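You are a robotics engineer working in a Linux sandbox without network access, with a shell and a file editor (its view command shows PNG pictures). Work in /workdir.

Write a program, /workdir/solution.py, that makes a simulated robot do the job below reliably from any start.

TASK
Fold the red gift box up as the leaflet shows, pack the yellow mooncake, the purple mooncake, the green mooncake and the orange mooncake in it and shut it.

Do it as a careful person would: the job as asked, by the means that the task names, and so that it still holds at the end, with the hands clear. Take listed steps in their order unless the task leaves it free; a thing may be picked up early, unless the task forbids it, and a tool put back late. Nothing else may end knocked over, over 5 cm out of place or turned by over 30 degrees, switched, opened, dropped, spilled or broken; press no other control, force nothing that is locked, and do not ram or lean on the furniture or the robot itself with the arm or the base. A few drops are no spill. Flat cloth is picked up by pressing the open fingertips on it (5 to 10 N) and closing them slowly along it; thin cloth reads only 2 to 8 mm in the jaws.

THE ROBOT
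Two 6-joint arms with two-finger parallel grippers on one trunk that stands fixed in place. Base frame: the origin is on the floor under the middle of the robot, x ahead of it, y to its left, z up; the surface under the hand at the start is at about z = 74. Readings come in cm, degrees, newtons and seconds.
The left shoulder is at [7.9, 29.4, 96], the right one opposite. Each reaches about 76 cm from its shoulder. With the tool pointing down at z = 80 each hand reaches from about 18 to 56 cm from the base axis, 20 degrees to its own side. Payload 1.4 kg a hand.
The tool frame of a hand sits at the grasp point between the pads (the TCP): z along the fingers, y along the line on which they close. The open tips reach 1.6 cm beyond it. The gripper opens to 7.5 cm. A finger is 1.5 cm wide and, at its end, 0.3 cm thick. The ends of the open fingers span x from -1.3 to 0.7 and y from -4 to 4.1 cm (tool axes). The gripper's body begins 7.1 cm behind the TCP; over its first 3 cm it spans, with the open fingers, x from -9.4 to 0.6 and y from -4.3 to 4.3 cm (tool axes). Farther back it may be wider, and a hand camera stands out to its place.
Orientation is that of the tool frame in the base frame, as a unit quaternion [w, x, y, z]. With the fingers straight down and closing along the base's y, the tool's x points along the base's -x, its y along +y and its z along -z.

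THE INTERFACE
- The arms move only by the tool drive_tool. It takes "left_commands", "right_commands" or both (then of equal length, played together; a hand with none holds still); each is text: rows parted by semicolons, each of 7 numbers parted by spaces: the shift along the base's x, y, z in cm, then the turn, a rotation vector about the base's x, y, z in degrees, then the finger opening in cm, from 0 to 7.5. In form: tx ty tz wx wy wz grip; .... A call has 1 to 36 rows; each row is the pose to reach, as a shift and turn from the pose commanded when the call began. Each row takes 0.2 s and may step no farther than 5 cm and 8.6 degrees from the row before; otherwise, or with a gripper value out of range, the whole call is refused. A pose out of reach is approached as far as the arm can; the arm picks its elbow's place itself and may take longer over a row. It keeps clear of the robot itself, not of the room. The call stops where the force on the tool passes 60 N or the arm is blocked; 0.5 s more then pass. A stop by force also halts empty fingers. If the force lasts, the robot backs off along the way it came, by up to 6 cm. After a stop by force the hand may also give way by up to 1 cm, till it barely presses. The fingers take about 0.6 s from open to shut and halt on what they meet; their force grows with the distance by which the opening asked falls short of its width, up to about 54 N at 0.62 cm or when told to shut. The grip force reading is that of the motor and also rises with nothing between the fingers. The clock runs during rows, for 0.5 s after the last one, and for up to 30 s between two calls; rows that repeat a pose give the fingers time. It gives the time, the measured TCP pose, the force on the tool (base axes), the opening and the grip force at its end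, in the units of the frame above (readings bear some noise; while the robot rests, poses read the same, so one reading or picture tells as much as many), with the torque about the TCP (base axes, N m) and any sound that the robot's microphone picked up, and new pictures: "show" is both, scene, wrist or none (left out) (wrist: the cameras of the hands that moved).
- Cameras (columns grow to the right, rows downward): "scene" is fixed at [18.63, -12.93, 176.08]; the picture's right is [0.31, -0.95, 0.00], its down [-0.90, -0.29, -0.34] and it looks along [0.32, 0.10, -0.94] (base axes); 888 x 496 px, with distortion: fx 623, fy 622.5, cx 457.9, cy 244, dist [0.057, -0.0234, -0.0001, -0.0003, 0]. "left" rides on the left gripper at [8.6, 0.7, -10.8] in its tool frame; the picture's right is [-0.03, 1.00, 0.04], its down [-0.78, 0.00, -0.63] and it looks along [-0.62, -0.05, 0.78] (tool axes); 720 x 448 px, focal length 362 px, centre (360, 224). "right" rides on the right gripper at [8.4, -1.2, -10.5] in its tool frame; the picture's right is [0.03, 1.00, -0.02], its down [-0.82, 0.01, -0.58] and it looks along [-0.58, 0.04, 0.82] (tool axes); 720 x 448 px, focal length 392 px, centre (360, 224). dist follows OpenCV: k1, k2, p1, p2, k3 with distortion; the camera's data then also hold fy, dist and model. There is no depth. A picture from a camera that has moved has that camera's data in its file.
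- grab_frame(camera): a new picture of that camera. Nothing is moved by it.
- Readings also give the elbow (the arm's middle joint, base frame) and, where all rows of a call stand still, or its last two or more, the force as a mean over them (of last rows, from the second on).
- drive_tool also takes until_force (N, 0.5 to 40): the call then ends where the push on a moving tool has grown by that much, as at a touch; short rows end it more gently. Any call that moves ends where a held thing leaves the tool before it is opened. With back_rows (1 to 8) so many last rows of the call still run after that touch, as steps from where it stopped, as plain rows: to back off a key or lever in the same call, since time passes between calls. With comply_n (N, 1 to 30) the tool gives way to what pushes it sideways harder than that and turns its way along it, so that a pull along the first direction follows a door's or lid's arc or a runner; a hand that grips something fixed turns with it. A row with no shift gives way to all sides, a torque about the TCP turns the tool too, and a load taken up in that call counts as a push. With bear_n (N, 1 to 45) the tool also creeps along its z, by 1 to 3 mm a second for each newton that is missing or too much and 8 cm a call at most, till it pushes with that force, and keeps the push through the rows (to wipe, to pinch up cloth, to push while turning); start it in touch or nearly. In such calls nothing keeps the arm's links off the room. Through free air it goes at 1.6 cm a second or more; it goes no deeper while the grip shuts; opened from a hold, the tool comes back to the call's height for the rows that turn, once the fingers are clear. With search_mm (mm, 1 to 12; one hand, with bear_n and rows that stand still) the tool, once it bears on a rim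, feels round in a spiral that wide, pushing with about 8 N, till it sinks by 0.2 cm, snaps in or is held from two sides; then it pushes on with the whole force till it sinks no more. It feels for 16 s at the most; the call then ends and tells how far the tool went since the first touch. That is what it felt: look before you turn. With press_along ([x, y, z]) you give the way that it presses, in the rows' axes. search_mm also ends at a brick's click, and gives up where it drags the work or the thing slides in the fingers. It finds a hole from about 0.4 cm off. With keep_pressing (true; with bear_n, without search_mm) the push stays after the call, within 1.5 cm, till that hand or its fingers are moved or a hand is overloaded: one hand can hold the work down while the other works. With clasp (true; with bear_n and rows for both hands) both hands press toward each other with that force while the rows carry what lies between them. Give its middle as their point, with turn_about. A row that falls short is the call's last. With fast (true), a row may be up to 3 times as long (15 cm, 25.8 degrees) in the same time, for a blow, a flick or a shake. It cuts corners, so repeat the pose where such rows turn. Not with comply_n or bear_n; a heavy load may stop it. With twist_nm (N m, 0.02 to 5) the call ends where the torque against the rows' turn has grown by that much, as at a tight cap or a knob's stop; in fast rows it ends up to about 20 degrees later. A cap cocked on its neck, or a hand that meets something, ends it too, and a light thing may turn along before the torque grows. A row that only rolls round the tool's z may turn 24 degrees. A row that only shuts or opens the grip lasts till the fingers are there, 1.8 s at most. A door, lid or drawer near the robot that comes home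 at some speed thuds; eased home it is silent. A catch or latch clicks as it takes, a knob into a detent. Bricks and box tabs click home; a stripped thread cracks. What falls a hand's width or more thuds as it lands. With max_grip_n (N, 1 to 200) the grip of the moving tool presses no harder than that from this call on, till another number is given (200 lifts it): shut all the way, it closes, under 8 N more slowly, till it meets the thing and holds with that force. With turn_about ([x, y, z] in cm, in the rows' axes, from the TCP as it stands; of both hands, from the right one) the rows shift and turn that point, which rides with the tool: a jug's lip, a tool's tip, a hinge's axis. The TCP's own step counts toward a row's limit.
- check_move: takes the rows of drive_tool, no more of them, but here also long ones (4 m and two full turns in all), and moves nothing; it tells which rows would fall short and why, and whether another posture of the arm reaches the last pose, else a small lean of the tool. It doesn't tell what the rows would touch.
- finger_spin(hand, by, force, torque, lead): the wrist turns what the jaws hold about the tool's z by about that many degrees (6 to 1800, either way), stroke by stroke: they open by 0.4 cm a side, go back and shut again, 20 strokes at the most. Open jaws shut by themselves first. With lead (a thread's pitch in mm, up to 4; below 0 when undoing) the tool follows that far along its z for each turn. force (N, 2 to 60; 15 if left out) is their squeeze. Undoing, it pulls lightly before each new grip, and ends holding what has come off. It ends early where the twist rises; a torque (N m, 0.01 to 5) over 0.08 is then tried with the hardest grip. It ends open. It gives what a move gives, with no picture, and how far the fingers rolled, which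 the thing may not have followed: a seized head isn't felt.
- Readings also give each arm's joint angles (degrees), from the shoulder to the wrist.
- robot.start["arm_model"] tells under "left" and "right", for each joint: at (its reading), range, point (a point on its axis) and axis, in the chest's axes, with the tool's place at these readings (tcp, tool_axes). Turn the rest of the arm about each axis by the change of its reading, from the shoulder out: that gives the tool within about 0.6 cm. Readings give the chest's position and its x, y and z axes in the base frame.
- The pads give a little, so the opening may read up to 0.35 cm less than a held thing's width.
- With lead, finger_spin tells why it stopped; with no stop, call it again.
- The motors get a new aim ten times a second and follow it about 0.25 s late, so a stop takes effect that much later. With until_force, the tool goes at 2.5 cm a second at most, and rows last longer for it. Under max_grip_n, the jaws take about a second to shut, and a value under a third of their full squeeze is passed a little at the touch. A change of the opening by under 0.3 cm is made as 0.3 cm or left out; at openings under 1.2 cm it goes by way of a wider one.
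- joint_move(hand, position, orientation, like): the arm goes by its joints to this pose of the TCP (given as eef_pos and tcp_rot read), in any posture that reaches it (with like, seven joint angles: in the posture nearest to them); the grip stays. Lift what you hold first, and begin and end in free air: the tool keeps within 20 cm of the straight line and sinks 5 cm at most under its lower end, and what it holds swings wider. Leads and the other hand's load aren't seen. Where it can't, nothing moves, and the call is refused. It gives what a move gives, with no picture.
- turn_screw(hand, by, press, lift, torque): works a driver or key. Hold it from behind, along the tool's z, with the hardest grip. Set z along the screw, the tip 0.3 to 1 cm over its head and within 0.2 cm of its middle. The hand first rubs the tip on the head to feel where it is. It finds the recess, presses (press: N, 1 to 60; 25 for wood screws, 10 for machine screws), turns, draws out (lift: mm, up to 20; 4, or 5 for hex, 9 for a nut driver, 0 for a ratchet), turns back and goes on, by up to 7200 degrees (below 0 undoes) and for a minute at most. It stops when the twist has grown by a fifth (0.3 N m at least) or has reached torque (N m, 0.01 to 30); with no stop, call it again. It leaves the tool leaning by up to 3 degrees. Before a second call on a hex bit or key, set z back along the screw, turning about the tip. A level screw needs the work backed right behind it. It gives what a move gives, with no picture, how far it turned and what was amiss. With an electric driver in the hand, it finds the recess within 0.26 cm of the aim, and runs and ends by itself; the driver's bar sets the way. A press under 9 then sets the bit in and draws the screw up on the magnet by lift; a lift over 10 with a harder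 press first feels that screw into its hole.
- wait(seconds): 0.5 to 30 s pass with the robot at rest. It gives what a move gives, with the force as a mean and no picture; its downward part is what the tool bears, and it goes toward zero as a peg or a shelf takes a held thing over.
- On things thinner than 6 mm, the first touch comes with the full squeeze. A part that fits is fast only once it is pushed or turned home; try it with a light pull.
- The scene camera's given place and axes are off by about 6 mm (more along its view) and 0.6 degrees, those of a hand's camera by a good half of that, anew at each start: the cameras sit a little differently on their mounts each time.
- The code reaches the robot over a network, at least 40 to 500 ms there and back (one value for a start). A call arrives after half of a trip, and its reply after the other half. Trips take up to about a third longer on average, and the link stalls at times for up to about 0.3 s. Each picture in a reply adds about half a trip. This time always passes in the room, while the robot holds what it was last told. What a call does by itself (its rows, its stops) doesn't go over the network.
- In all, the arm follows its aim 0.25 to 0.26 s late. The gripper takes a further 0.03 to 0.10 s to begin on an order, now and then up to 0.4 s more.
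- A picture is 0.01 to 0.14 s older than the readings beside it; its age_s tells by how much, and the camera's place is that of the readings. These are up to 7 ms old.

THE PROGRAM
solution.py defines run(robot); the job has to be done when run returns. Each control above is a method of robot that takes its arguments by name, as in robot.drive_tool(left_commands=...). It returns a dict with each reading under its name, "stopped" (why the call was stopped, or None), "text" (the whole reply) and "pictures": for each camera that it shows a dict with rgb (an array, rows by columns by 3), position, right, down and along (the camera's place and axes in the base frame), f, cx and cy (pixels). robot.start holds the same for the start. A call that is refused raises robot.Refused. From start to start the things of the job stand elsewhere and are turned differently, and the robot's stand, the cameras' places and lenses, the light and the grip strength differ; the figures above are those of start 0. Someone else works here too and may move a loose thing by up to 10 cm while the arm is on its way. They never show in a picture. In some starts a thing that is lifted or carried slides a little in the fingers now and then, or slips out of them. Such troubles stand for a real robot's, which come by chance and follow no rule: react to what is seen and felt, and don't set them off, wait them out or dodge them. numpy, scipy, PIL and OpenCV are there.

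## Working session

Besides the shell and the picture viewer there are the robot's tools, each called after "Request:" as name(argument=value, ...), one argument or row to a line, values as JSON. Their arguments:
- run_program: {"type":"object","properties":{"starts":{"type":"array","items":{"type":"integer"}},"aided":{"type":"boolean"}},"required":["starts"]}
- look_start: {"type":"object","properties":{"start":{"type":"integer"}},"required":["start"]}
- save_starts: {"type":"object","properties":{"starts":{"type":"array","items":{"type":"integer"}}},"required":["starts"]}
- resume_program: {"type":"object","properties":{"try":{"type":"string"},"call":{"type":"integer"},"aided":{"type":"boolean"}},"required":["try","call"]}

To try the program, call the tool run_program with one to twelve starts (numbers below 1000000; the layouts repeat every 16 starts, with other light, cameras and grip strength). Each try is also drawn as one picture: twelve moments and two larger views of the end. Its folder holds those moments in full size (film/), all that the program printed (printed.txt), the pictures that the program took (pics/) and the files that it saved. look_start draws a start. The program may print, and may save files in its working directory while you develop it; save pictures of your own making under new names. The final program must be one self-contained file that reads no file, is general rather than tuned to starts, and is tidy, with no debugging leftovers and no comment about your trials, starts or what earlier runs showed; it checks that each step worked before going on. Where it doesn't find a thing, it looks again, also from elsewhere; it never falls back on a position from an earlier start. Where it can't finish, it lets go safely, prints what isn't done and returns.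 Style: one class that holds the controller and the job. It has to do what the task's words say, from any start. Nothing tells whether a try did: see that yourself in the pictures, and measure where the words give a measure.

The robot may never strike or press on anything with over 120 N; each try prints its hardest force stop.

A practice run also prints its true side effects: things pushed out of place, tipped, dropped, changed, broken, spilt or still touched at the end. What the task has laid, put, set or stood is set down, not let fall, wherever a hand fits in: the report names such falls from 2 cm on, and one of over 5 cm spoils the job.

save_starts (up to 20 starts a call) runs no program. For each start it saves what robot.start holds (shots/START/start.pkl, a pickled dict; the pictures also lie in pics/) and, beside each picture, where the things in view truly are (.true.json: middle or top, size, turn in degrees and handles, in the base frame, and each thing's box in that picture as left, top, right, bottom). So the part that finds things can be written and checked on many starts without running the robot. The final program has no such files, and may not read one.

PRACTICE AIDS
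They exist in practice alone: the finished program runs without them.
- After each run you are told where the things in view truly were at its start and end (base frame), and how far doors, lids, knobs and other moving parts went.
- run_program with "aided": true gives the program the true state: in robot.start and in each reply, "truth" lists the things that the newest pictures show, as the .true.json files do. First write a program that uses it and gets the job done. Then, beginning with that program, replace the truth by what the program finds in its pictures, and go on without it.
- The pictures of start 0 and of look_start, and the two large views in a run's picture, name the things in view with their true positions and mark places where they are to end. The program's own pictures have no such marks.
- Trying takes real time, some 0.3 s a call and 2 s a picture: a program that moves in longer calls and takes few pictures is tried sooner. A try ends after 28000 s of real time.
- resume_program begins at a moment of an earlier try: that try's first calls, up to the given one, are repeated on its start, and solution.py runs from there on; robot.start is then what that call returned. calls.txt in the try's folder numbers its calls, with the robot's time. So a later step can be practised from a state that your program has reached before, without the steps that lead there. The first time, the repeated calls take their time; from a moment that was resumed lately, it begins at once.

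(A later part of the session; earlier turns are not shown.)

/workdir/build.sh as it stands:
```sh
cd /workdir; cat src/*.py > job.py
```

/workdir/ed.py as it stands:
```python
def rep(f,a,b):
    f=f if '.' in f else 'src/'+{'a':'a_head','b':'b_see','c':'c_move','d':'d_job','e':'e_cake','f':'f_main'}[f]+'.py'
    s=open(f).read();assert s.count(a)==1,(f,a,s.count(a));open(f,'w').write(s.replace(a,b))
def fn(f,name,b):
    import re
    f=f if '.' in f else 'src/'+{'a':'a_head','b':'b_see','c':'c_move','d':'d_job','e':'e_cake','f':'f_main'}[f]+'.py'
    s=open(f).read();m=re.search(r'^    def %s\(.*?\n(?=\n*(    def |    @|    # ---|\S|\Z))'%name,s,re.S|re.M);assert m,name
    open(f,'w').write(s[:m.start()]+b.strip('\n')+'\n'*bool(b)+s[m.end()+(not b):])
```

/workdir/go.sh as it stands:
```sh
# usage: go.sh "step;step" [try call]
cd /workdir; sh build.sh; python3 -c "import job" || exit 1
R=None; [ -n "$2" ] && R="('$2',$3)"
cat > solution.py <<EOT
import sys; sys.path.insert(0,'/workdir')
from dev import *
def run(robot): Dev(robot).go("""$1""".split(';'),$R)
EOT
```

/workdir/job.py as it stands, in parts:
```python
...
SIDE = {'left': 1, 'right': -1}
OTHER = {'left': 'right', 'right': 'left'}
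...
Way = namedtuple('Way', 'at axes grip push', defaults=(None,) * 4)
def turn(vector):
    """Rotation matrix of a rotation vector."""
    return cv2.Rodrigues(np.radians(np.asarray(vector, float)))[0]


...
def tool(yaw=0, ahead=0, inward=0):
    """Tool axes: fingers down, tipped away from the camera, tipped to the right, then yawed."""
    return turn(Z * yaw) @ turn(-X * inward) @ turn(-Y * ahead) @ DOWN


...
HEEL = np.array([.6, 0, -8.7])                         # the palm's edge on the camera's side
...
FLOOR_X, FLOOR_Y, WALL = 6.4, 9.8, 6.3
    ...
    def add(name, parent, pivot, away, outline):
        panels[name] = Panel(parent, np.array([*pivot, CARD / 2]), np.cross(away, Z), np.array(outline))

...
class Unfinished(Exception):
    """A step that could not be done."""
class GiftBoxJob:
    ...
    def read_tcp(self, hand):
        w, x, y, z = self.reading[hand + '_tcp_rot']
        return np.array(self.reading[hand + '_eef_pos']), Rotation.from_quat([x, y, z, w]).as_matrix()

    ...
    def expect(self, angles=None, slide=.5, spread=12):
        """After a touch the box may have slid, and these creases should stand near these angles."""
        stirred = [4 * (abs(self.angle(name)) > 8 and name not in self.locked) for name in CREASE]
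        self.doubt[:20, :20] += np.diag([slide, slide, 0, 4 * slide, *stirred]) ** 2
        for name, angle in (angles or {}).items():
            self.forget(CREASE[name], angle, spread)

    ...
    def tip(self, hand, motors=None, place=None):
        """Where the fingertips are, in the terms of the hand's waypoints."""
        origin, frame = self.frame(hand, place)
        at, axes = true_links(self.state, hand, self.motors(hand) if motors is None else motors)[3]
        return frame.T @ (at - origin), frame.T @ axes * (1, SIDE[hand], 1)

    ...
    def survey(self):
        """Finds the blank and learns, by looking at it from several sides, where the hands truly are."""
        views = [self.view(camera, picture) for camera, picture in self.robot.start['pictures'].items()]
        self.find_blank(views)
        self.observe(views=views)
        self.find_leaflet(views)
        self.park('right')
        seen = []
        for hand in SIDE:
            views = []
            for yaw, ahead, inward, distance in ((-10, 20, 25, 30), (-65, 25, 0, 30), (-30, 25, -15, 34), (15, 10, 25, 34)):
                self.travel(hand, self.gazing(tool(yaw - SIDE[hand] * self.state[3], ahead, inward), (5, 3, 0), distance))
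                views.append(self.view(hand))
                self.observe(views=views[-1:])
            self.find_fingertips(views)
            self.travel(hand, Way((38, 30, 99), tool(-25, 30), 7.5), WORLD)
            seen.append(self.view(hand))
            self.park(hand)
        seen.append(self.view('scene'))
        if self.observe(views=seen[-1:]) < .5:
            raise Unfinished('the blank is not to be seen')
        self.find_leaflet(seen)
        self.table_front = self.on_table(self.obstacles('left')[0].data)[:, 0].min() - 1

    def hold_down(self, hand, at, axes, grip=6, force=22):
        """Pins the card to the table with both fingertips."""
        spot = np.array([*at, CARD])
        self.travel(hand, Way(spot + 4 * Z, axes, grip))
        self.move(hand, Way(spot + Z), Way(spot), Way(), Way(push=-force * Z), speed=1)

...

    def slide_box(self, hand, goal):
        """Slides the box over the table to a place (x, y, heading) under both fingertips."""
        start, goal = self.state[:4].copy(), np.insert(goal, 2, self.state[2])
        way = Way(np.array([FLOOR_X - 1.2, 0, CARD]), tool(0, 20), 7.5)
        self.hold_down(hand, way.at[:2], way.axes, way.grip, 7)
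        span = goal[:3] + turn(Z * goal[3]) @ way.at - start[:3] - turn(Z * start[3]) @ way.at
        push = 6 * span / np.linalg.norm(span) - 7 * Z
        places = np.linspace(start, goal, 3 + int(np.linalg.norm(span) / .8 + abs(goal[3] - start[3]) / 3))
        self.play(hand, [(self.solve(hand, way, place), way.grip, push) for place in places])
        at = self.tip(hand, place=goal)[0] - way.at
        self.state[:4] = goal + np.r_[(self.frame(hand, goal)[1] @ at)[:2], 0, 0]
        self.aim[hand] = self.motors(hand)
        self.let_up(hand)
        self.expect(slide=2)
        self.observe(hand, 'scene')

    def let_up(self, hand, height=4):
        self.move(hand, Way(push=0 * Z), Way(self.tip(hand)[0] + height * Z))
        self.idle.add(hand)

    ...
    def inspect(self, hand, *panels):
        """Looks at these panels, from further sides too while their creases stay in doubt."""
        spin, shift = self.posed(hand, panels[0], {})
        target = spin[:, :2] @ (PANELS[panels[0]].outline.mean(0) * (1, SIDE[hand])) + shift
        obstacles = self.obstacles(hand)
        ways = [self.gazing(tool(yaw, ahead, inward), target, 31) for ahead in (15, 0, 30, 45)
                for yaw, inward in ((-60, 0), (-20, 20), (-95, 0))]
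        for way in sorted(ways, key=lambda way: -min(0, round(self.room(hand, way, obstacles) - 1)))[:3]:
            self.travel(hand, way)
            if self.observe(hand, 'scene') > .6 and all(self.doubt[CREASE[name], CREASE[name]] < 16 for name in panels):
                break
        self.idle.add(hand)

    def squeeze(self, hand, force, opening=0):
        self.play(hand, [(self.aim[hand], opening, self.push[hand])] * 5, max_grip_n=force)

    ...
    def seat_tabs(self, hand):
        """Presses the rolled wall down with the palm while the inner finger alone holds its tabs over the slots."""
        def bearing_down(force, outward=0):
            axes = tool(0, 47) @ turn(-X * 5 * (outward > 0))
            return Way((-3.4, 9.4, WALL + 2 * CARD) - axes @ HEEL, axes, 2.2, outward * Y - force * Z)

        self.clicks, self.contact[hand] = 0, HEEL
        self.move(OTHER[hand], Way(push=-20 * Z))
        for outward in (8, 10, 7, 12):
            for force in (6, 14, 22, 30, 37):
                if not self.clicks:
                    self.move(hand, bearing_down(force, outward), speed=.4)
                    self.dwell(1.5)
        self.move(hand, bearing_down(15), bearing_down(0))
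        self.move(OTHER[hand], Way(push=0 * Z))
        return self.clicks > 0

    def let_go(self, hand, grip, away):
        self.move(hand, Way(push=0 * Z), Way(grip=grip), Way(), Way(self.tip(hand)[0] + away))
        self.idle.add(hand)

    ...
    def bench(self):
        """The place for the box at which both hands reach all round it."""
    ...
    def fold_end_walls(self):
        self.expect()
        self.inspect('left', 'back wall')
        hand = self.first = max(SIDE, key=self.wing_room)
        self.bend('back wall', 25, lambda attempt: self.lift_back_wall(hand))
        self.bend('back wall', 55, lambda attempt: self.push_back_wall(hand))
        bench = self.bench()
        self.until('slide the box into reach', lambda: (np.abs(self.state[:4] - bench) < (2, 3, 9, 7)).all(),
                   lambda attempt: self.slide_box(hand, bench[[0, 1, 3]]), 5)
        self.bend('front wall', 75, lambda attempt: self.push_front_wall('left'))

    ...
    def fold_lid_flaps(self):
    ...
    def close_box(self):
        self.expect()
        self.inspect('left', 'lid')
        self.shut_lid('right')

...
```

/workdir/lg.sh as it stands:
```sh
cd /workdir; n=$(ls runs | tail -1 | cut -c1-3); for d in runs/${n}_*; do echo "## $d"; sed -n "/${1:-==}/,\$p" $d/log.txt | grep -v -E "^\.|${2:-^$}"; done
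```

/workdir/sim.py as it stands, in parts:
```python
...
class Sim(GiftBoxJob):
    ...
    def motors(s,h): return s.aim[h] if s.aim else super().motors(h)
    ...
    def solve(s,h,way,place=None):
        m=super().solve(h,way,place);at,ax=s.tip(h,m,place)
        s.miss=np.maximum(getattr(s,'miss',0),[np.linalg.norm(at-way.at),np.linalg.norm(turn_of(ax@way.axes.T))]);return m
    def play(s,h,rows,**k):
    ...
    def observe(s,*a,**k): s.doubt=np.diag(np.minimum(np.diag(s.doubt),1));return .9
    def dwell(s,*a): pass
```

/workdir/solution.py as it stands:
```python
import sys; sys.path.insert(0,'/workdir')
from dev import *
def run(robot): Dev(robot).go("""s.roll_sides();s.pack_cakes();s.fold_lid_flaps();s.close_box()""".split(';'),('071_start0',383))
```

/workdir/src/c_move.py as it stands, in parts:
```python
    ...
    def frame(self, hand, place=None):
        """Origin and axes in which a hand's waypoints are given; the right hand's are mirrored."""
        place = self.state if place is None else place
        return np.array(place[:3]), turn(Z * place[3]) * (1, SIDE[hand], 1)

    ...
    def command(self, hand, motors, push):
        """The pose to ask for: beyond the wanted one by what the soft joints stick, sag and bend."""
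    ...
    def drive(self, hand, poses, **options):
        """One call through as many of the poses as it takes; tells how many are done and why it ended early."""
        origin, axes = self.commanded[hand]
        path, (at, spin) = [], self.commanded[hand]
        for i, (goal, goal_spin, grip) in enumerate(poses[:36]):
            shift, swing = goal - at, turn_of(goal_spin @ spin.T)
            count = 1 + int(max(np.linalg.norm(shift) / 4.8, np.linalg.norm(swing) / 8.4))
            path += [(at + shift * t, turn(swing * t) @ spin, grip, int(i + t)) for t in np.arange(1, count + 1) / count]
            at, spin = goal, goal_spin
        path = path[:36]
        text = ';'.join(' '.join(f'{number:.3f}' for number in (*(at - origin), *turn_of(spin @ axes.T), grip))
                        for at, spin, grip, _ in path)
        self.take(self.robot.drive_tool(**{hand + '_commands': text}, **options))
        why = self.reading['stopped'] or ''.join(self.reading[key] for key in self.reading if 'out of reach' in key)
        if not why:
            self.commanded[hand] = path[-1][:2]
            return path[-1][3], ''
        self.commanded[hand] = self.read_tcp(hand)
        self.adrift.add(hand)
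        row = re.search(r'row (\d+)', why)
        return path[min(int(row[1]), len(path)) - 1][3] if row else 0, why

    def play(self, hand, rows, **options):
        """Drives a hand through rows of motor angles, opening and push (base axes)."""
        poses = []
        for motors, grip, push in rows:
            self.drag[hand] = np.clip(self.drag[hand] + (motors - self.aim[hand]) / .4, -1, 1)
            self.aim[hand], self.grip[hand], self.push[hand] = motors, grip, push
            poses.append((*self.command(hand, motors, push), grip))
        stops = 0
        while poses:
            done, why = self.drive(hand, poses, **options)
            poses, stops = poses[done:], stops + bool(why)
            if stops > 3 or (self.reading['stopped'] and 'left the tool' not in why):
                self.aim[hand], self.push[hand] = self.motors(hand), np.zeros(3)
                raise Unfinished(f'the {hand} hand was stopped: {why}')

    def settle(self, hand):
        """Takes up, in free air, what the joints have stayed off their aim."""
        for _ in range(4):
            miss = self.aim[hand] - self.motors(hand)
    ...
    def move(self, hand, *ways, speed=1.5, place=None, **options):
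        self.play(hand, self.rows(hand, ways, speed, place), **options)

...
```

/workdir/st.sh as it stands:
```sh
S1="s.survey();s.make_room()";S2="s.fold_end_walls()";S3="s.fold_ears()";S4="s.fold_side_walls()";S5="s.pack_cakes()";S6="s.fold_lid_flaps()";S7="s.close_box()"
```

```bash
cd /workdir && sh lg.sh "== s.roll" | grep -E " W |!!|EXC|==|box|OBS" | cut -c1-150 | head -60
```

```text
== s.roll_sides() from call 383 t 662.4
 405 OBS rs 0.83 -0.2,-0.3,-0.2,0.4 fw=92 bw=88(91) lfe=88? lbe=87?(90) llw=23?(0) low=90 lwt=58? liw=122? rfe=87 rbe=86 riw=21 0.7s
 411 squeeze r -6.4,3.8,1.4 e 0.1,-0.2,0.0 w0.3   box(46.1 2.1 74.6 -12 t4) liw=120 lwt=59
 414 seat_tabs l 3.4,10.1,1.7 e 0.1,-0.1,0.3 w2.2   box(46.1 2.2 74.2 -12 t0) bw=86 fw=85 llw=7
  W 1.3,7.9,-6.0 w2.18 90.4 60.7 Y9.143 z0.238 89.9 0 
   !! {'heard': 'click, click'}
  W 1.3,7.9,-14.0 w2.18 89.6 80.5 Y9.154 z0.020 89.5 0 2
 425 OBS rs 0.86 -0.1,-0.6,-0.2,-0.5 fw=88 bw=86 lfe=90 lbe=90 llw=7 low=89 lwt=87(79) liw=93(101) rfe=86 rbe=83 riw=22 0.2s
 435 OBS rls 0.85 -0.0,-0.7,-0.3,-0.2 fw=88 bw=86 lfe=90 lbe=90 llw=7 low=89 lwt=87(80) liw=93(101) rfe=87 rbe=87 row=46 rwt=8?(1) riw=17?(23) 0.5s
   !! {'stopped': 'stopped in row 2 (right hand): the held thing left the tool; the commanded pose is now the measured one'}
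  W -1.6,-7.8,-6.0 w2.26 90.4 60.4 Y9.145 z0.241 90.0 0 
   !! {'heard': 'click, click'}
  W -1.6,-7.8,-14.0 w2.29 89.7 80.5 Y9.143 z0.019 89.6 0 2
 457 seat_tabs l 7.2,9.3,5.1 e 4.5,-1.0,3.4 w0.9   box(50.2 1.1 76.1 -13 t8)
 458 let_go l 12.5,7.0,20.8 e 8.3,-2.3,7.7 w2.5   box(51.4 1.2 74.2 -19 t0)
   !! {'left hand out of reach, approached as far as the arm can': "row 10 (row 10: the arm can't take that pose from this posture; short by 0.4 cm an
 464 OBS ls 0.90 0.3,-0.6,-0.3,-0.2 fw=88 bw=88 lfe=90 lbe=90 llw=7 low=89 lwt=87 liw=93 rfe=90 rbe=90 row=89 rwt=87(80) riw=93(99) 0.2s
== s.pack_cakes() from call 464 t 804.8
 485 OBS rs 0.88 0.0,-0.3,-0.3,-0.1 fw=88 bw=88 lfe=90 lbe=90 llw=7 low=89 lwt=87(78) liw=93 rfe=90 rbe=90 row=89 rwt=87(80) riw=93(99) 0.0s
 519 OBS ls 0.86 0.1,-0.6,-0.3,-0.3 fw=88 bw=88 lfe=90 lbe=90 llw=7 low=89 lwt=87(78) liw=93(101) rfe=90 rbe=90 row=89 rwt=87(80) riw=93 0.0s
 550 OBS rs 0.89 -0.0,-0.4,-0.2,0.0 fw=88 bw=88 lfe=90 lbe=90 llw=7 low=89 lwt=87(78) liw=93(102) rfe=90 rbe=90 row=89 rwt=87(80) riw=93(99) 0.0s
 580 OBS ls 0.87 0.1,-0.6,-0.2,-0.1 fw=88 bw=88 lfe=90 lbe=90 llw=7 low=89 lwt=87(78) liw=93(102) rfe=90 rbe=90 row=89 rwt=87(80) riw=93 0.0s
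== s.fold_lid_flaps() from call 595 t 1003.3
 598 OBS ls 0.82 0.1,-0.9,-0.2,-0.4 fw=88 bw=88 lfe=90 lbe=90 llw=7 low=89 lwt=87(78) liw=93 rfe=90 rbe=90 row=89 rwt=87(80) riw=93(99) 0.0s
 609 OBS ls 0.87 0.1,-0.7,-0.2,-0.2 fw=88 bw=89 lfe=90 lbe=90 llw=7 low=89 lwt=87 liw=93 rfe=90 rbe=90 row=89 rwt=87(80) riw=93(100) 0.0s
 616 squeeze l 6.4,6.1,21.1 e -0.4,-0.1,-0.1 w0.7   LIM3 box(51.0 1.1 74.2 -17 t0) yel(49.6 5.1 75.5 -108 t0) pur(48.0 -1.3 75.5 -107 t0) gre(54.7 3.5
 622 OBS ls 0.86 0.2,-0.5,-0.2,-0.3 fw=88 bw=88 tf=68 lfe=90 lbe=90 llw=7 low=89 lwt=87(78) liw=93(102) rfe=90 rbe=90 row=89 rwt=87(80) riw=93(100) 0.
 629 squeeze l 5.8,11.2,10.3 e -0.6,-0.3,-0.7 w0.2   LIM3 box(51.2 1.1 74.2 -19 t0) yel(49.9 5.1 75.5 -109 t0) gre(55.0 3.4 75.5 71 t0) lid=1 llw=17
 640 squeeze l 6.5,6.7,10.8 e 0.3,1.1,-0.4 w0.7   LIM3 box(51.4 0.8 74.5 -20 t2) pur(48.2 -1.5 75.7 -110 t2) ora(53.2 -3.2 75.7 -20 t2) lid=4 llw=172
 642 fold_wing l 5.5,14.9,11.3 e -0.1,0.2,0.1 w5.0   LIM3 box(51.3 0.7 74.2 -20 t0) pur(48.2 -1.5 75.5 -110 t0) ora(53.2 -3.2 75.5 -20 t0) lid=0 llw=1
 645 OBS ls 0.88 0.0,-0.6,-0.2,-0.3 fw=88 bw=89 tf=67 lfe=90 lbe=90 llw=104 low=89 lwt=87(78) liw=93(102) rfe=90 rbe=90 row=89 rwt=87(79) riw=93(102) 
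 649 OBS rs 0.83 0.1,-0.5,-0.2,0.2 fw=88 bw=90 tf=68 lfe=90 lbe=90 llw=104 low=89 lwt=87(78) liw=93(102) rfe=90 rbe=90 row=89 rwt=87(78) riw=93(102) 0
 660 OBS rs 0.80 0.1,-0.5,-0.2,0.5 fw=88 bw=90 tf=68 lfe=90 lbe=90 llw=103 low=89 lwt=87(78) liw=93(103) rfe=90 rbe=90 row=89 rwt=87 riw=93(102) 0.0s
 667 twist r 4.0,7.9,10.9 e 0.3,-0.1,-0.0 w0.2   box(51.3 0.6 74.2 -18 t0) pur(48.3 -1.7 75.6 -108 t0) ora(53.4 -3.2 75.6 -18 t0) rlw=104
 669 twist r -0.9,13.4,11.2 e 0.2,0.0,0.3 w3.0   box(50.9 0.7 74.2 -20 t0) yel(49.7 4.7 75.5 -110 t0) pur(47.8 -1.6 75.5 -109 t0) gre(54.8 3.0 75.5 70
 682 OBS rs 0.79 0.1,-0.6,-0.2,-0.7 fw=88 bw=89 tf=67 lfe=90 lbe=90 llw=102 low=89 lwt=87(77) liw=93(103) rfe=90 rbe=90 rlw=107(103) row=89 rwt=87 riw
== s.close_box() from call 683 t 1204.0
 686 OBS ls 0.87 0.3,-0.7,-0.2,-0.1 fw=88 bw=89 tf=67 lfe=90 lbe=90 llw=108(103) low=89 lwt=87(76) liw=93(103) rfe=90 rbe=90 rlw=99(103) row=89 rwt=87
 693 OBS rls 0.44 -0.1,-0.8,-0.2,0.1 fw=88 bw=88 lid=54(-1) tf=67(78) lfe=90 lbe=90 llw=108? low=89 lwt=87(76) liw=93(103) rfe=90 rbe=90 rlw=100?(103)
 708 shut_lid r -8.9,9.6,0.7 e -3.1,5.1,-6.2 w4.5   box(49.1 -1.8 74.2 -15 t0) yel(47.9 2.7 75.5 -106 t0) pur(46.4 -3.9 75.5 -105 t0) gre(53.1 1.2 75.
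 711 travel r -4.3,6.5,21.2 e 0.3,-0.5,0.4 w7.5  card:-0.4 box(49.4 -2.0 74.2 -14 t0) tf=55
 713 OBS rs 0.75 0.6,-0.3,-0.2,-0.4 fw=89 bw=93(89) lid=-5(-1) tf=126?(55) lfe=90 lbe=90 llw=103 low=89 lwt=87(76) liw=93(103) rfe=90 rbe=90 rlw=103 r
```

```bash
cd /workdir && cat sim.py t14.py
```

```text
from job import *
import traceback,tr
np.set_printoptions(suppress=True,linewidth=220,precision=1)
def fm(v): return ','.join('%.1f'%x for x in v)
class R: pass
class Sim(GiftBoxJob):
    def __init__(s,place=(44,0,74,0),**ang):
        r=R();r.start=tr.start(0);s.aim=None;r.Refused=KeyError
        super().__init__(r);s.state[:4]=place;s.leaflet=np.array([80,0,74,0.]);s.warn=[];s.set(**ang)
        for h in SIDE: s.aim[h]=s.solve(h,Way((33,34,97),tool(0,15)),WORLD)
    def set(s,**ang):
        for n,i in CREASE.items():
            a=''.join(x[0] for x in n.split()) if n!='lid' else 'lid'
            if a in ang: s.state[i]=ang[a]
            if n[:4] in('left','righ') and a[1:] in ang: s.state[i]=ang[a[1:]]
    def motors(s,h): return s.aim[h] if s.aim else super().motors(h)
    def width(s,h): return s.grip[h]
    def put(s,h,way,tips=False):
        m=s.solve(h,way);s.aim[h]=m;s.grip[h]=way.grip if way.grip is not None else s.grip[h];at,ax=s.tip(h)
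        c=s.clearance(h,m,s.grip[h],s.obstacles(h),0 if tips else 9)
        return np.r_[np.linalg.norm(at-way.at),np.linalg.norm(turn_of(ax@way.axes.T)),c]
    def gaps(s,h,skip=2.0):
        "gap of the hand (without the last cm of the fingers) to each panel"
        b=s.body(h);tip,ax=true_links(s.state,h,s.aim[h])[3];b=b[(b[:,:3]-tip)@ax[:,2]<-skip]
        T,S=panel_frames(s.state);o={}
        for i,n in enumerate(NAMES):
            l=(b[:,:3]-S[i])@T[i];out=np.maximum((BOUNDS[i,:,:2]@l[:,:2].T-BOUNDS[i,:,2:]).max(0),0)
            o[n]=(np.hypot(out,l[:,2]-.15)-.15-b[:,3]).min()
        return o
    def near(s,h,lim=.3,skip=2.0): return ' '.join('%s:%.1f'%(''.join(x[0] for x in n.split()),g) for n,g in s.gaps(h,skip).items() if g<lim)
    def solve(s,h,way,place=None):
        m=super().solve(h,way,place);at,ax=s.tip(h,m,place)
        s.miss=np.maximum(getattr(s,'miss',0),[np.linalg.norm(at-way.at),np.linalg.norm(turn_of(ax@way.axes.T))]);return m
    def play(s,h,rows,**k):
        who='>'.join(f.name for f in traceback.extract_stack() if f.name not in('play','move','<module>','<lambda>','attempt'))
        ob=s.obstacles(h);c=np.min([s.clearance(h,m,g,ob,0 if who.endswith('travel') else 9) for m,g,_ in rows[::2]+rows[-1:]],0)
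        w=' '.join('%s:%.1f'%(n,v) for n,v in zip(('arm','card','table','trunk','leaf'),c) if v<(.3 if n!='card' or who.endswith('travel') else -9))
        if s.miss[0]>.3 or s.miss[1]>5: w+=' miss %.1fcm %.0fdeg'%tuple(s.miss)
        if getattr(s,'watch',None) and not who.endswith('travel'):
            o={}
            for r in rows:
                s.aim[h],s.grip[h]=r[:2]
                for n,g in s.gaps(h).items(): o[n]=min(g,o.get(n,9))
            w+=''.join(' %s:%.1f'%(''.join(x[0] for x in n.split()),g) for n,g in o.items() if g<1.2 and re.search(s.watch,n))
        if w: s.warn.append('%s %s %s'%(who,h[0],w))
        s.miss=np.zeros(2);s.aim[h],s.grip[h],s.push[h]=rows[-1]
    def settle(s,h): pass
    def view(s,*a): pass
    def observe(s,*a,**k): s.doubt=np.diag(np.minimum(np.diag(s.doubt),1));return .9
    def dwell(s,*a): pass
from sim import *
s=Sim((44,0,74,0),bw=89,fw=90,fe=90,be=90,ow=90,wt=90,iw=90,tf=66)
flap='left lid wing'
for an,x in ((5,-3.5),(15,-3.5),(33,-3),(33,1),(50,0),(50,3)):
  r=s.put('right',Way(np.array([x,EAR_Y,3.9]),tool(0,an),1));o=[]
  for ahead in (58,66,74):
    for angle in (100,108,116):
        spin,shift=s.posed('left',flap,{flap:angle})
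        q=s.put('left',Way(spin@np.array([FLOOR_X+WALL+4.8,LID_Y+2.8,.15])+shift,spin@turn(Y*90)@tool(-90,ahead),0))
        o.append('%.1f'%q[2]+(('/t%.1f/f%.1f/m%d'%(s.gaps('left')['tuck flap'],min(s.gaps('left')[k] for k in('front wall','left wall top')),q[1])) if an==5 else ''))
  print(an,x,s.near('right'),*o)
```

```bash
cd /workdir && python3 - <<'E'
from ed import *
rep('c',"""        self.commanded[hand] = self.read_tcp(hand)
        self.adrift.add(hand)
""","""        for halted in SIDE if self.reading['stopped'] else [hand]:
            self.commanded[halted] = self.read_tcp(halted)
            self.adrift.add(halted)
""")
rep('c',"""                raise Unfinished(f'the {hand} hand was stopped: {why}')
""","""                raise Unfinished(f'the {hand} hand was stopped: {why}')
            if self.reading['stopped']:
                other = OTHER[hand]
                self.drive(other, [(*self.command(other, self.aim[other], self.push[other]), self.grip[other])])
""")
rep('d',"""        self.clicks, self.contact[hand] = 0, HEEL
""","""        self.clicks, self.contact[hand], self.grip[hand] = 0, HEEL, 1.2
""")
rep('d',"        self.move(hand, bearing_down(15), bearing_down(0))\n","""        self.move(hand, bearing_down(34, 2))
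        self.dwell(4)
        self.move(hand, bearing_down(15), bearing_down(0))
""")
fn('d','slide_box','''
    def slide_box(self, hand, goal, pull=0):
        """Slides the box, which the hand holds, over the table to a place."""
        start, way = self.state[:4].copy(), Way(*self.tip(hand, self.aim[hand]))
        held = self.tip(hand)[0]
        span = goal[:3] + turn(Z * goal[3]) @ way.at - start[:3] - turn(Z * start[3]) @ way.at
        push = self.push[hand] + pull * span / np.linalg.norm(span)
        places = np.linspace(start, goal, 3 + int(np.linalg.norm(span) / .8 + abs(goal[3] - start[3]) / 3))
        self.play(hand, [(self.solve(hand, way, place), self.grip[hand], push) for place in places])
        self.state[:4] = goal + np.r_[(self.frame(hand, goal)[1] @ (self.tip(hand, place=goal)[0] - held))[:2], 0, 0]
        self.aim[hand] = self.motors(hand)
        self.expect(slide=2)

    def slide_blank(self, hand, goal):
        self.hold_down(hand, (FLOOR_X - 1.2, 0), tool(0, 20), 7.5, 7)
        self.slide_box(hand, goal, 6)
        self.let_up(hand)
        self.observe(hand, 'scene')
''')
rep('f',"self.slide_box(hand, bench[[0, 1, 3]])","self.slide_blank(hand, bench)")
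rep('f',"""        for hand in SIDE:
            self.let_go(hand, 2.5, (-3, 0, 8))
""","""        self.let_go(first, 2.5, (-3, 0, 8))
        self.squeeze(second, 40)
        self.slide_box(second, np.array([42, 0, self.state[2], 0]))
        self.let_go(second, 2.5, (-3, 0, 8))
""")
E
sh build.sh; cat > t18.py <<'E'
from sim import *
for x,hd in ((38,0),(41,0),(44,0),(47,0),(42,10)):
    s=Sim((x,0,74,hd),bw=88,fw=88,fe=90,be=90,ow=90,wt=90,iw=90)
    s.fold_lid_flaps();s.close_box();print('#',x,hd)
    for w in s.warn: print('  ',w.split('>',1)[1].replace('bend>until>','')[:110])
E
python3 t18.py | head -60
```

```text
# 38 0
   inspect>travel l  miss 6.2cm 51deg
   hold_wall>travel r trunk:0.1
   inspect>travel l  miss 6.2cm 51deg
   twist l  miss 0.0cm 12deg
   twist l  miss 0.0cm 12deg
   inspect>travel l  miss 6.8cm 58deg
   fold_wing>twist l arm:-0.8
   fold_wing>twist l arm:-0.8
   fold_wing>inspect>travel l  miss 0.0cm 6deg
   let_go r trunk:0.1
   inspect>travel r  miss 6.2cm 51deg
   hold_wall>travel l trunk:0.1
   inspect>travel r  miss 6.2cm 51deg
   fold_wing>twist r arm:-0.8
   fold_wing>twist r arm:-0.8
   fold_wing>inspect>travel r  miss 0.0cm 6deg
   let_go l trunk:0.1
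   inspect>travel l  miss 6.2cm 51deg
# 41 0
   inspect>travel l  miss 3.7cm 35deg
   inspect>travel l  miss 3.7cm 35deg
   twist l  miss 0.0cm 10deg
   twist l  miss 0.0cm 10deg
   inspect>travel l  miss 4.6cm 53deg
   fold_wing>twist l arm:0.1
   fold_wing>twist l arm:0.1
   fold_wing>inspect>travel l  miss 0.0cm 9deg
   inspect>travel r  miss 3.7cm 35deg
   inspect>travel r  miss 3.7cm 35deg
   fold_wing>twist r arm:0.1
   fold_wing>twist r arm:0.1
   fold_wing>inspect>travel r  miss 0.0cm 9deg
   inspect>travel l  miss 3.7cm 35deg
# 44 0
   inspect>travel l  miss 1.2cm 28deg
   inspect>travel l  miss 1.2cm 28deg
   twist l  miss 0.0cm 8deg
   twist l  miss 0.0cm 8deg
   inspect>travel l  miss 4.8cm 40deg
   fold_wing>inspect>travel l  miss 6.7cm 29deg
   inspect>travel r  miss 1.2cm 28deg
   inspect>travel r  miss 1.2cm 28deg
   fold_wing>inspect>travel r  miss 6.7cm 29deg
   inspect>travel l  miss 1.2cm 28deg
   shut_lid>inspect>travel r  miss 0.0cm 8deg
# 47 0
   inspect>travel l  miss 1.2cm 32deg
   inspect>travel l  miss 1.2cm 32deg
   twist l  miss 0.0cm 6deg
   twist l  miss 0.0cm 6deg
   inspect>travel l  miss 3.7cm 35deg
   fold_wing>inspect>travel l  miss 4.5cm 44deg
   inspect>travel r  miss 1.2cm 32deg
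   inspect>travel r  miss 1.2cm 32deg
   fold_wing>inspect>travel r  miss 4.5cm 44deg
   inspect>travel l  miss 1.2cm 32deg
   shut_lid>inspect>travel r  miss 3.4cm 36deg
# 42 10
   inspect>travel l  miss 4.1cm 34deg
```

```bash
cd /workdir && python3 - <<'E'
from ed import *
rep('f',"np.array([42, 0, self.state[2], 0])","np.array([44.5, 0, self.state[2], 0])")
rep('d',"for ahead in (15, 0, 30, 45)\n","for ahead in (15, 0, 30, 45, 60)\n")
E
. ./st.sh; sh go.sh "s.roll_sides();$S5;$S6;$S7" 071_start0 383; sed -i 's/((38,0).*)):/((44.5,0),):/' t18.py; python3 t18.py
```

```text
# 44.5 0
   inspect>travel l  miss 1.0cm 25deg
   inspect>travel l  miss 1.0cm 25deg
   twist l  miss 0.0cm 8deg
   twist l  miss 0.0cm 8deg
   inspect>travel l  miss 4.5cm 38deg
   fold_wing>inspect>travel l  miss 6.3cm 60deg
   inspect>travel r  miss 1.0cm 25deg
   inspect>travel r  miss 1.0cm 25deg
   fold_wing>inspect>travel r  miss 6.3cm 60deg
   inspect>travel l  miss 1.0cm 25deg
   shut_lid>inspect>travel r  miss 0.0cm 8deg
```

Request:
resume_program(
  try="071_start0",
  call=383,
  aided=true,
)

```text
start 0: the program ran to its end; ended at 865 s after 114 calls; force stops 0; side effects: moon box right inner is still touched; moon box left side is still touched; moon box left inner is still touched; moon box right roll is still touched; moon box left roll is still touched; picture: runs/088_start0/film.png
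truly, at the start (base frame, cm): red gift box middle [41.1, 4.8, 74.2], turned -88.0 degrees; yellow mooncake middle [48.2, 31.4, 75.2], turned -49.0 degrees; red gift box inside top [41.5, 4.8, 74.3], turned -88.0 degrees; purple mooncake middle [59.1, -26.0, 75.2], turned -62.0 degrees; green mooncake middle [50.6, 41.9, 75.2], turned 158.0 degrees; orange mooncake middle [30.7, -20.9, 75.2], turned 83.0 degrees; red gift box right front ear middle [32.0, -7.8, 74.2], turned to -0.0 degrees (shut 90.0, open 0.0); red gift box front wall middle [31.6, 4.5, 74.2], turned to 0.0 degrees (shut 90.0, open 0.0); red gift box left front ear middle [31.3, 16.9, 74.2], turned to -0.0 degrees (shut 90.0, open 0.0); red gift box left wall top middle [40.6, 21.3, 74.2], turned to 0.0 degrees (shut 90.0, open 0.0); red gift box left outer wall middle [40.7, 17.8, 74.2], turned to 0.0 degrees (shut 90.0, open 0.0); red gift box left inner wall middle [40.5, 24.7, 74.2], turned to 0.0 degrees (shut 90.0, open 0.0); red gift box right outer wall middle [41.5, -8.2, 74.2], turned to 0.0 degrees (shut 90.0, open 0.0); red gift box right wall top middle [41.6, -11.7, 74.2], turned to 0.0 degrees (shut 90.0, open 0.0); red gift box right inner wall middle [41.7, -15.1, 74.2], turned to 0.0 degrees (shut 90.0, open 0.0); red gift box left back ear middle [50.1, 17.4, 74.2], turned to 0.0 degrees (shut 90.0, open 0.0)
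truly, at the end (base frame, cm): red gift box middle [46.2, 2.2, 74.2], turned -101.0 degrees; yellow mooncake middle [40.6, 49.4, 75.2], turned -60.0 degrees; purple mooncake middle [45.5, -42.8, 75.2], turned -109.0 degrees; green mooncake middle [50.6, 41.9, 75.2], turned 158.0 degrees; orange mooncake middle [55.0, -33.6, 75.2], turned -5.0 degrees; red gift box right outer wall middle [44.2, -7.4, 77.4], turned to 90.0 degrees (shut 90.0, open 0.0); red gift box left inner wall middle [48.0, 11.2, 77.4], turned to 88.3 degrees (shut 90.0, open 0.0); red gift box left outer wall middle [48.1, 11.9, 77.4], turned to 89.6 degrees (shut 90.0, open 0.0); red gift box right wall top middle [44.3, -7.1, 80.6], turned to 69.1 degrees (shut 90.0, open 0.0); red gift box left wall top middle [48.0, 11.5, 80.5], turned to 92.2 degrees (shut 90.0, open 0.0); red gift box left front ear middle [44.5, 12.2, 77.3], turned to 89.6 degrees (shut 90.0, open 0.0); red gift box right front ear middle [40.8, -6.4, 77.3], turned to 89.6 degrees (shut 90.0, open 0.0); red gift box back wall middle [52.6, 0.9, 77.4], turned to 87.2 degrees (shut 90.0, open 0.0); red gift box right lid wing middle [50.9, -10.0, 86.9], turned to 0.4 degrees (shut 90.0, open 0.0); red gift box left lid wing middle [55.0, 11.7, 86.9], turned to 6.6 degrees (shut 90.0, open 0.0); red gift box front wall middle [39.8, 3.5, 77.3], turned to 88.3 degrees (shut 90.0, open 0.0)
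truly, parts that move: red gift box right front ear turns from 90 (shut) to 0 (open) degrees: -0 at the start, -0 to 90.1 on the way, 89.6 at the end; red gift box front wall turns from 90 (shut) to 0 (open) degrees: 0 at the start, 0 to 92.1 on the way, 88.3 at the end; red gift box left front ear turns from 90 (shut) to 0 (open) degrees: -0 at the start, -0 to 90.1 on the way, 89.6 at the end; red gift box left wall top turns from 90 (shut) to 0 (open) degrees: 0 at the start, 0 to 93.1 on the way, 92.2 at the end; red gift box left outer wall turns from 90 (shut) to 0 (open) degrees: 0 at the start, 0 to 90.6 on the way, 89.6 at the end; red gift box left inner wall turns from 90 (shut) to 0 (open) degrees: 0 at the start, 0 to 139.8 on the way, 88.3 at the end; red gift box right outer wall turns from 90 (shut) to 0 (open) degrees: 0 at the start, 0 to 90.5 on the way, 90 at the end; red gift box right wall top turns from 90 (shut) to 0 (open) degrees: 0 at the start, 0 to 69.8 on the way, 69.1 at the end
```

```bash
cd /workdir && sh lg.sh "== s.roll" | grep -E " W |!!|EXC|==|box|lwt=[0-9]+$|rwt=[0-9]+ r?iw=[0-9]+$" | cut -c1-110 | head -40;  sh lg.sh "== s.close" | sed 's/lfe=.*//' | cut -c1-130 | head -40
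```

```text
== s.roll_sides() from call 383 t 662.4
 391 roll_side l 2.8,8.3,8.3 e 1.1,0.2,0.9 w5.9   liw=45 lwt=12
 398 roll_side l 2.7,8.8,1.9 e -0.1,-0.2,-0.2 w2.5   liw=135 lwt=24
 399 squeeze l 2.7,8.8,1.9 e -0.1,-0.3,-0.3 w2.4   lwt=28
 400 squeeze l 2.8,9.4,1.9 e 0.0,0.3,-0.3 w1.1   liw=127 lwt=49
 401 release_e r 2.8,9.4,3.2 e 0.3,-0.1,0.6 w2.0   liw=122 lwt=57
 411 squeeze r -6.4,3.8,1.3 e 0.1,-0.2,-0.0 w0.3   box(46.0 2.3 74.5 -12 t3) liw=120 lwt=59
 414 seat_tabs l 3.4,10.0,1.7 e 0.0,-0.1,0.3 w2.2   box(46.0 2.3 74.2 -12 t0) bw=84 fw=84 lwt=57 llw=7
  W 1.3,7.9,-6.0 w2.21 90.4 58.8 Y9.032 z0.257 89.9 0 
 416 seat_tabs l 3.3,10.1,1.5 e -0.1,-0.1,0.1 w2.2   liw=114 lwt=66
  W 1.3,7.9,-14.0 w2.18 89.8 71.4 Y9.070 z0.124 89.6 0 
   !! {'heard': 'click, click'}
 418 seat_tabs l 2.7,10.2,0.8 e -0.6,0.0,-0.7 w2.2   liw=100 lwt=80
  W 1.3,7.9,-22.0 w2.18 89.6 80.9 Y9.142 z0.015 89.5 0 2
 420 seat_tabs l 2.5,9.9,0.2 e -0.8,-0.3,-1.2 w2.2   bw=86 liw=91 lwt=90
  W 0.3,2.0,-34.0 w2.21 89.6 93.1 Y9.156 z-0.133 89.5 0 2
 422 seat_tabs l 3.6,9.0,1.7 e 0.2,-0.4,0.3 w2.2   liw=87 lwt=92
 437 raise_sid r -1.0,5.3,12.1 e 0.0,0.1,-0.1 w4.1   rwt=8 riw=36
 439 raise_sid r -1.2,15.9,9.8 e -0.2,0.0,-0.1 w4.1   row=46 rwt=1 riw=23
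 449 roll_side r 1.6,9.2,9.2 e 0.5,-0.1,0.6 w6.0   rbe=90 row=90 rwt=7 riw=33
 450 roll_side r 2.7,7.6,8.6 e 1.0,-0.4,1.2 w6.0   rwt=12 riw=45
 453 roll_side r 2.8,8.1,3.0 e 0.0,0.1,-0.4 w4.3   row=87 rwt=10 riw=127
 455 roll_side r 2.7,8.6,2.1 e -0.1,-0.4,-0.1 w2.3   rwt=28 riw=133
 456 squeeze r 2.8,8.9,2.1 e -0.0,-0.2,-0.0 w1.9   rwt=36 riw=130
 457 squeeze r 2.8,9.4,2.0 e -0.0,0.3,-0.1 w0.9   rwt=57 riw=122
  W -1.6,-7.8,-6.0 w2.26 90.4 53.8 Y8.764 z0.313 90.0 0 
 461 seat_tabs r 2.8,10.6,1.4 e -0.5,0.4,-0.0 w2.3   rwt=57 riw=120
  W -1.6,-7.8,-14.0 w2.24 90.2 59.1 Y8.875 z0.257 89.8 0 
 463 seat_tabs r 2.7,10.8,1.1 e -0.7,0.6,-0.3 w2.2   rwt=70 riw=108
  W -1.6,-7.8,-22.0 w2.24 89.8 69.7 Y8.887 z0.145 89.6 0 
  W -1.6,-7.8,-30.0 w2.26 89.8 69.7 Y8.887 z0.145 89.6 0 
  W -1.6,-7.8,-37.0 w2.26 89.8 69.8 Y8.887 z0.144 89.6 0 
  W -2.0,-9.8,-6.0 w2.26 89.8 69.6 Y8.910 z0.145 89.6 0 
  W -2.0,-9.8,-14.0 w2.26 89.8 69.6 Y8.910 z0.145 89.6 0 
  W -2.0,-9.8,-22.0 w2.26 89.8 69.7 Y8.921 z0.144 89.6 0 
  W -2.0,-9.8,-30.0 w2.26 89.8 69.7 Y8.921 z0.144 89.6 0 
  W -2.0,-9.8,-37.0 w2.26 89.8 69.8 Y8.931 z0.143 89.6 0 
  W -1.4,-6.9,-6.0 w2.26 89.8 69.5 Y8.933 z0.146 89.6 0 
  W -1.4,-6.9,-14.0 w2.26 89.8 69.5 Y8.933 z0.146 89.6 0 
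  W -1.4,-6.9,-22.0 w2.29 89.8 69.6 Y8.943 z0.145 89.6 0 
## runs/088_start0
```

```bash
cd /workdir && ls | head -100 && wc -l src/*.py && cat st.sh go.sh build.sh lg.sh lg2.sh
```

```text
__pycache__
build.sh
cal.pkl
col.py
dev.py
ed.py
go.sh
job.py
lg.sh
lg2.sh
lib.py
mont.py
old_d_job.py
old_d_job2.py
pics
pnp.py
runs
shots
sim.py
solution.py
src
st.sh
start0
t1.py
t10.py
t11.py
t12.py
t13.py
t14.py
t15.py
t16.py
t17.py
t18.py
t2.py
t3.py
t4.py
t5.py
t6.py
t7.py
t8.py
t9.py
tr.py
v
vis.py
  303 src/a_head.py
  365 src/b_see.py
  206 src/c_move.py
  460 src/d_job.py
  196 src/e_cake.py
  142 src/f_main.py
 1672 total
S1="s.survey();s.make_room()";S2="s.fold_end_walls()";S3="s.fold_ears()";S4="s.fold_side_walls()";S5="s.pack_cakes()";S6="s.fold_lid_flaps()";S7="s.close_box()"
# usage: go.sh "step;step" [try call]
cd /workdir; sh build.sh; python3 -c "import job" || exit 1
R=None; [ -n "$2" ] && R="('$2',$3)"
cat > solution.py <<EOT
import sys; sys.path.insert(0,'/workdir')
from dev import *
def run(robot): Dev(robot).go("""$1""".split(';'),$R)
EOT
cd /workdir; cat src/*.py > job.py
cd /workdir; n=$(ls runs | tail -1 | cut -c1-3); for d in runs/${n}_*; do echo "## $d"; sed -n "/${1:-==}/,\$p" $d/log.txt | grep -v -E "^\.|${2:-^$}"; done
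# only lines with news
cd /workdir; sh lg.sh "$1" "$2" | grep -E "^##|==|EXC|!!|OBS|MEAS|--|=|\(" | sed -E 's/ from call.*//; s/ [0-9.]+s$//; s/ +/ /g' | cut -c1-${3:-140}
```

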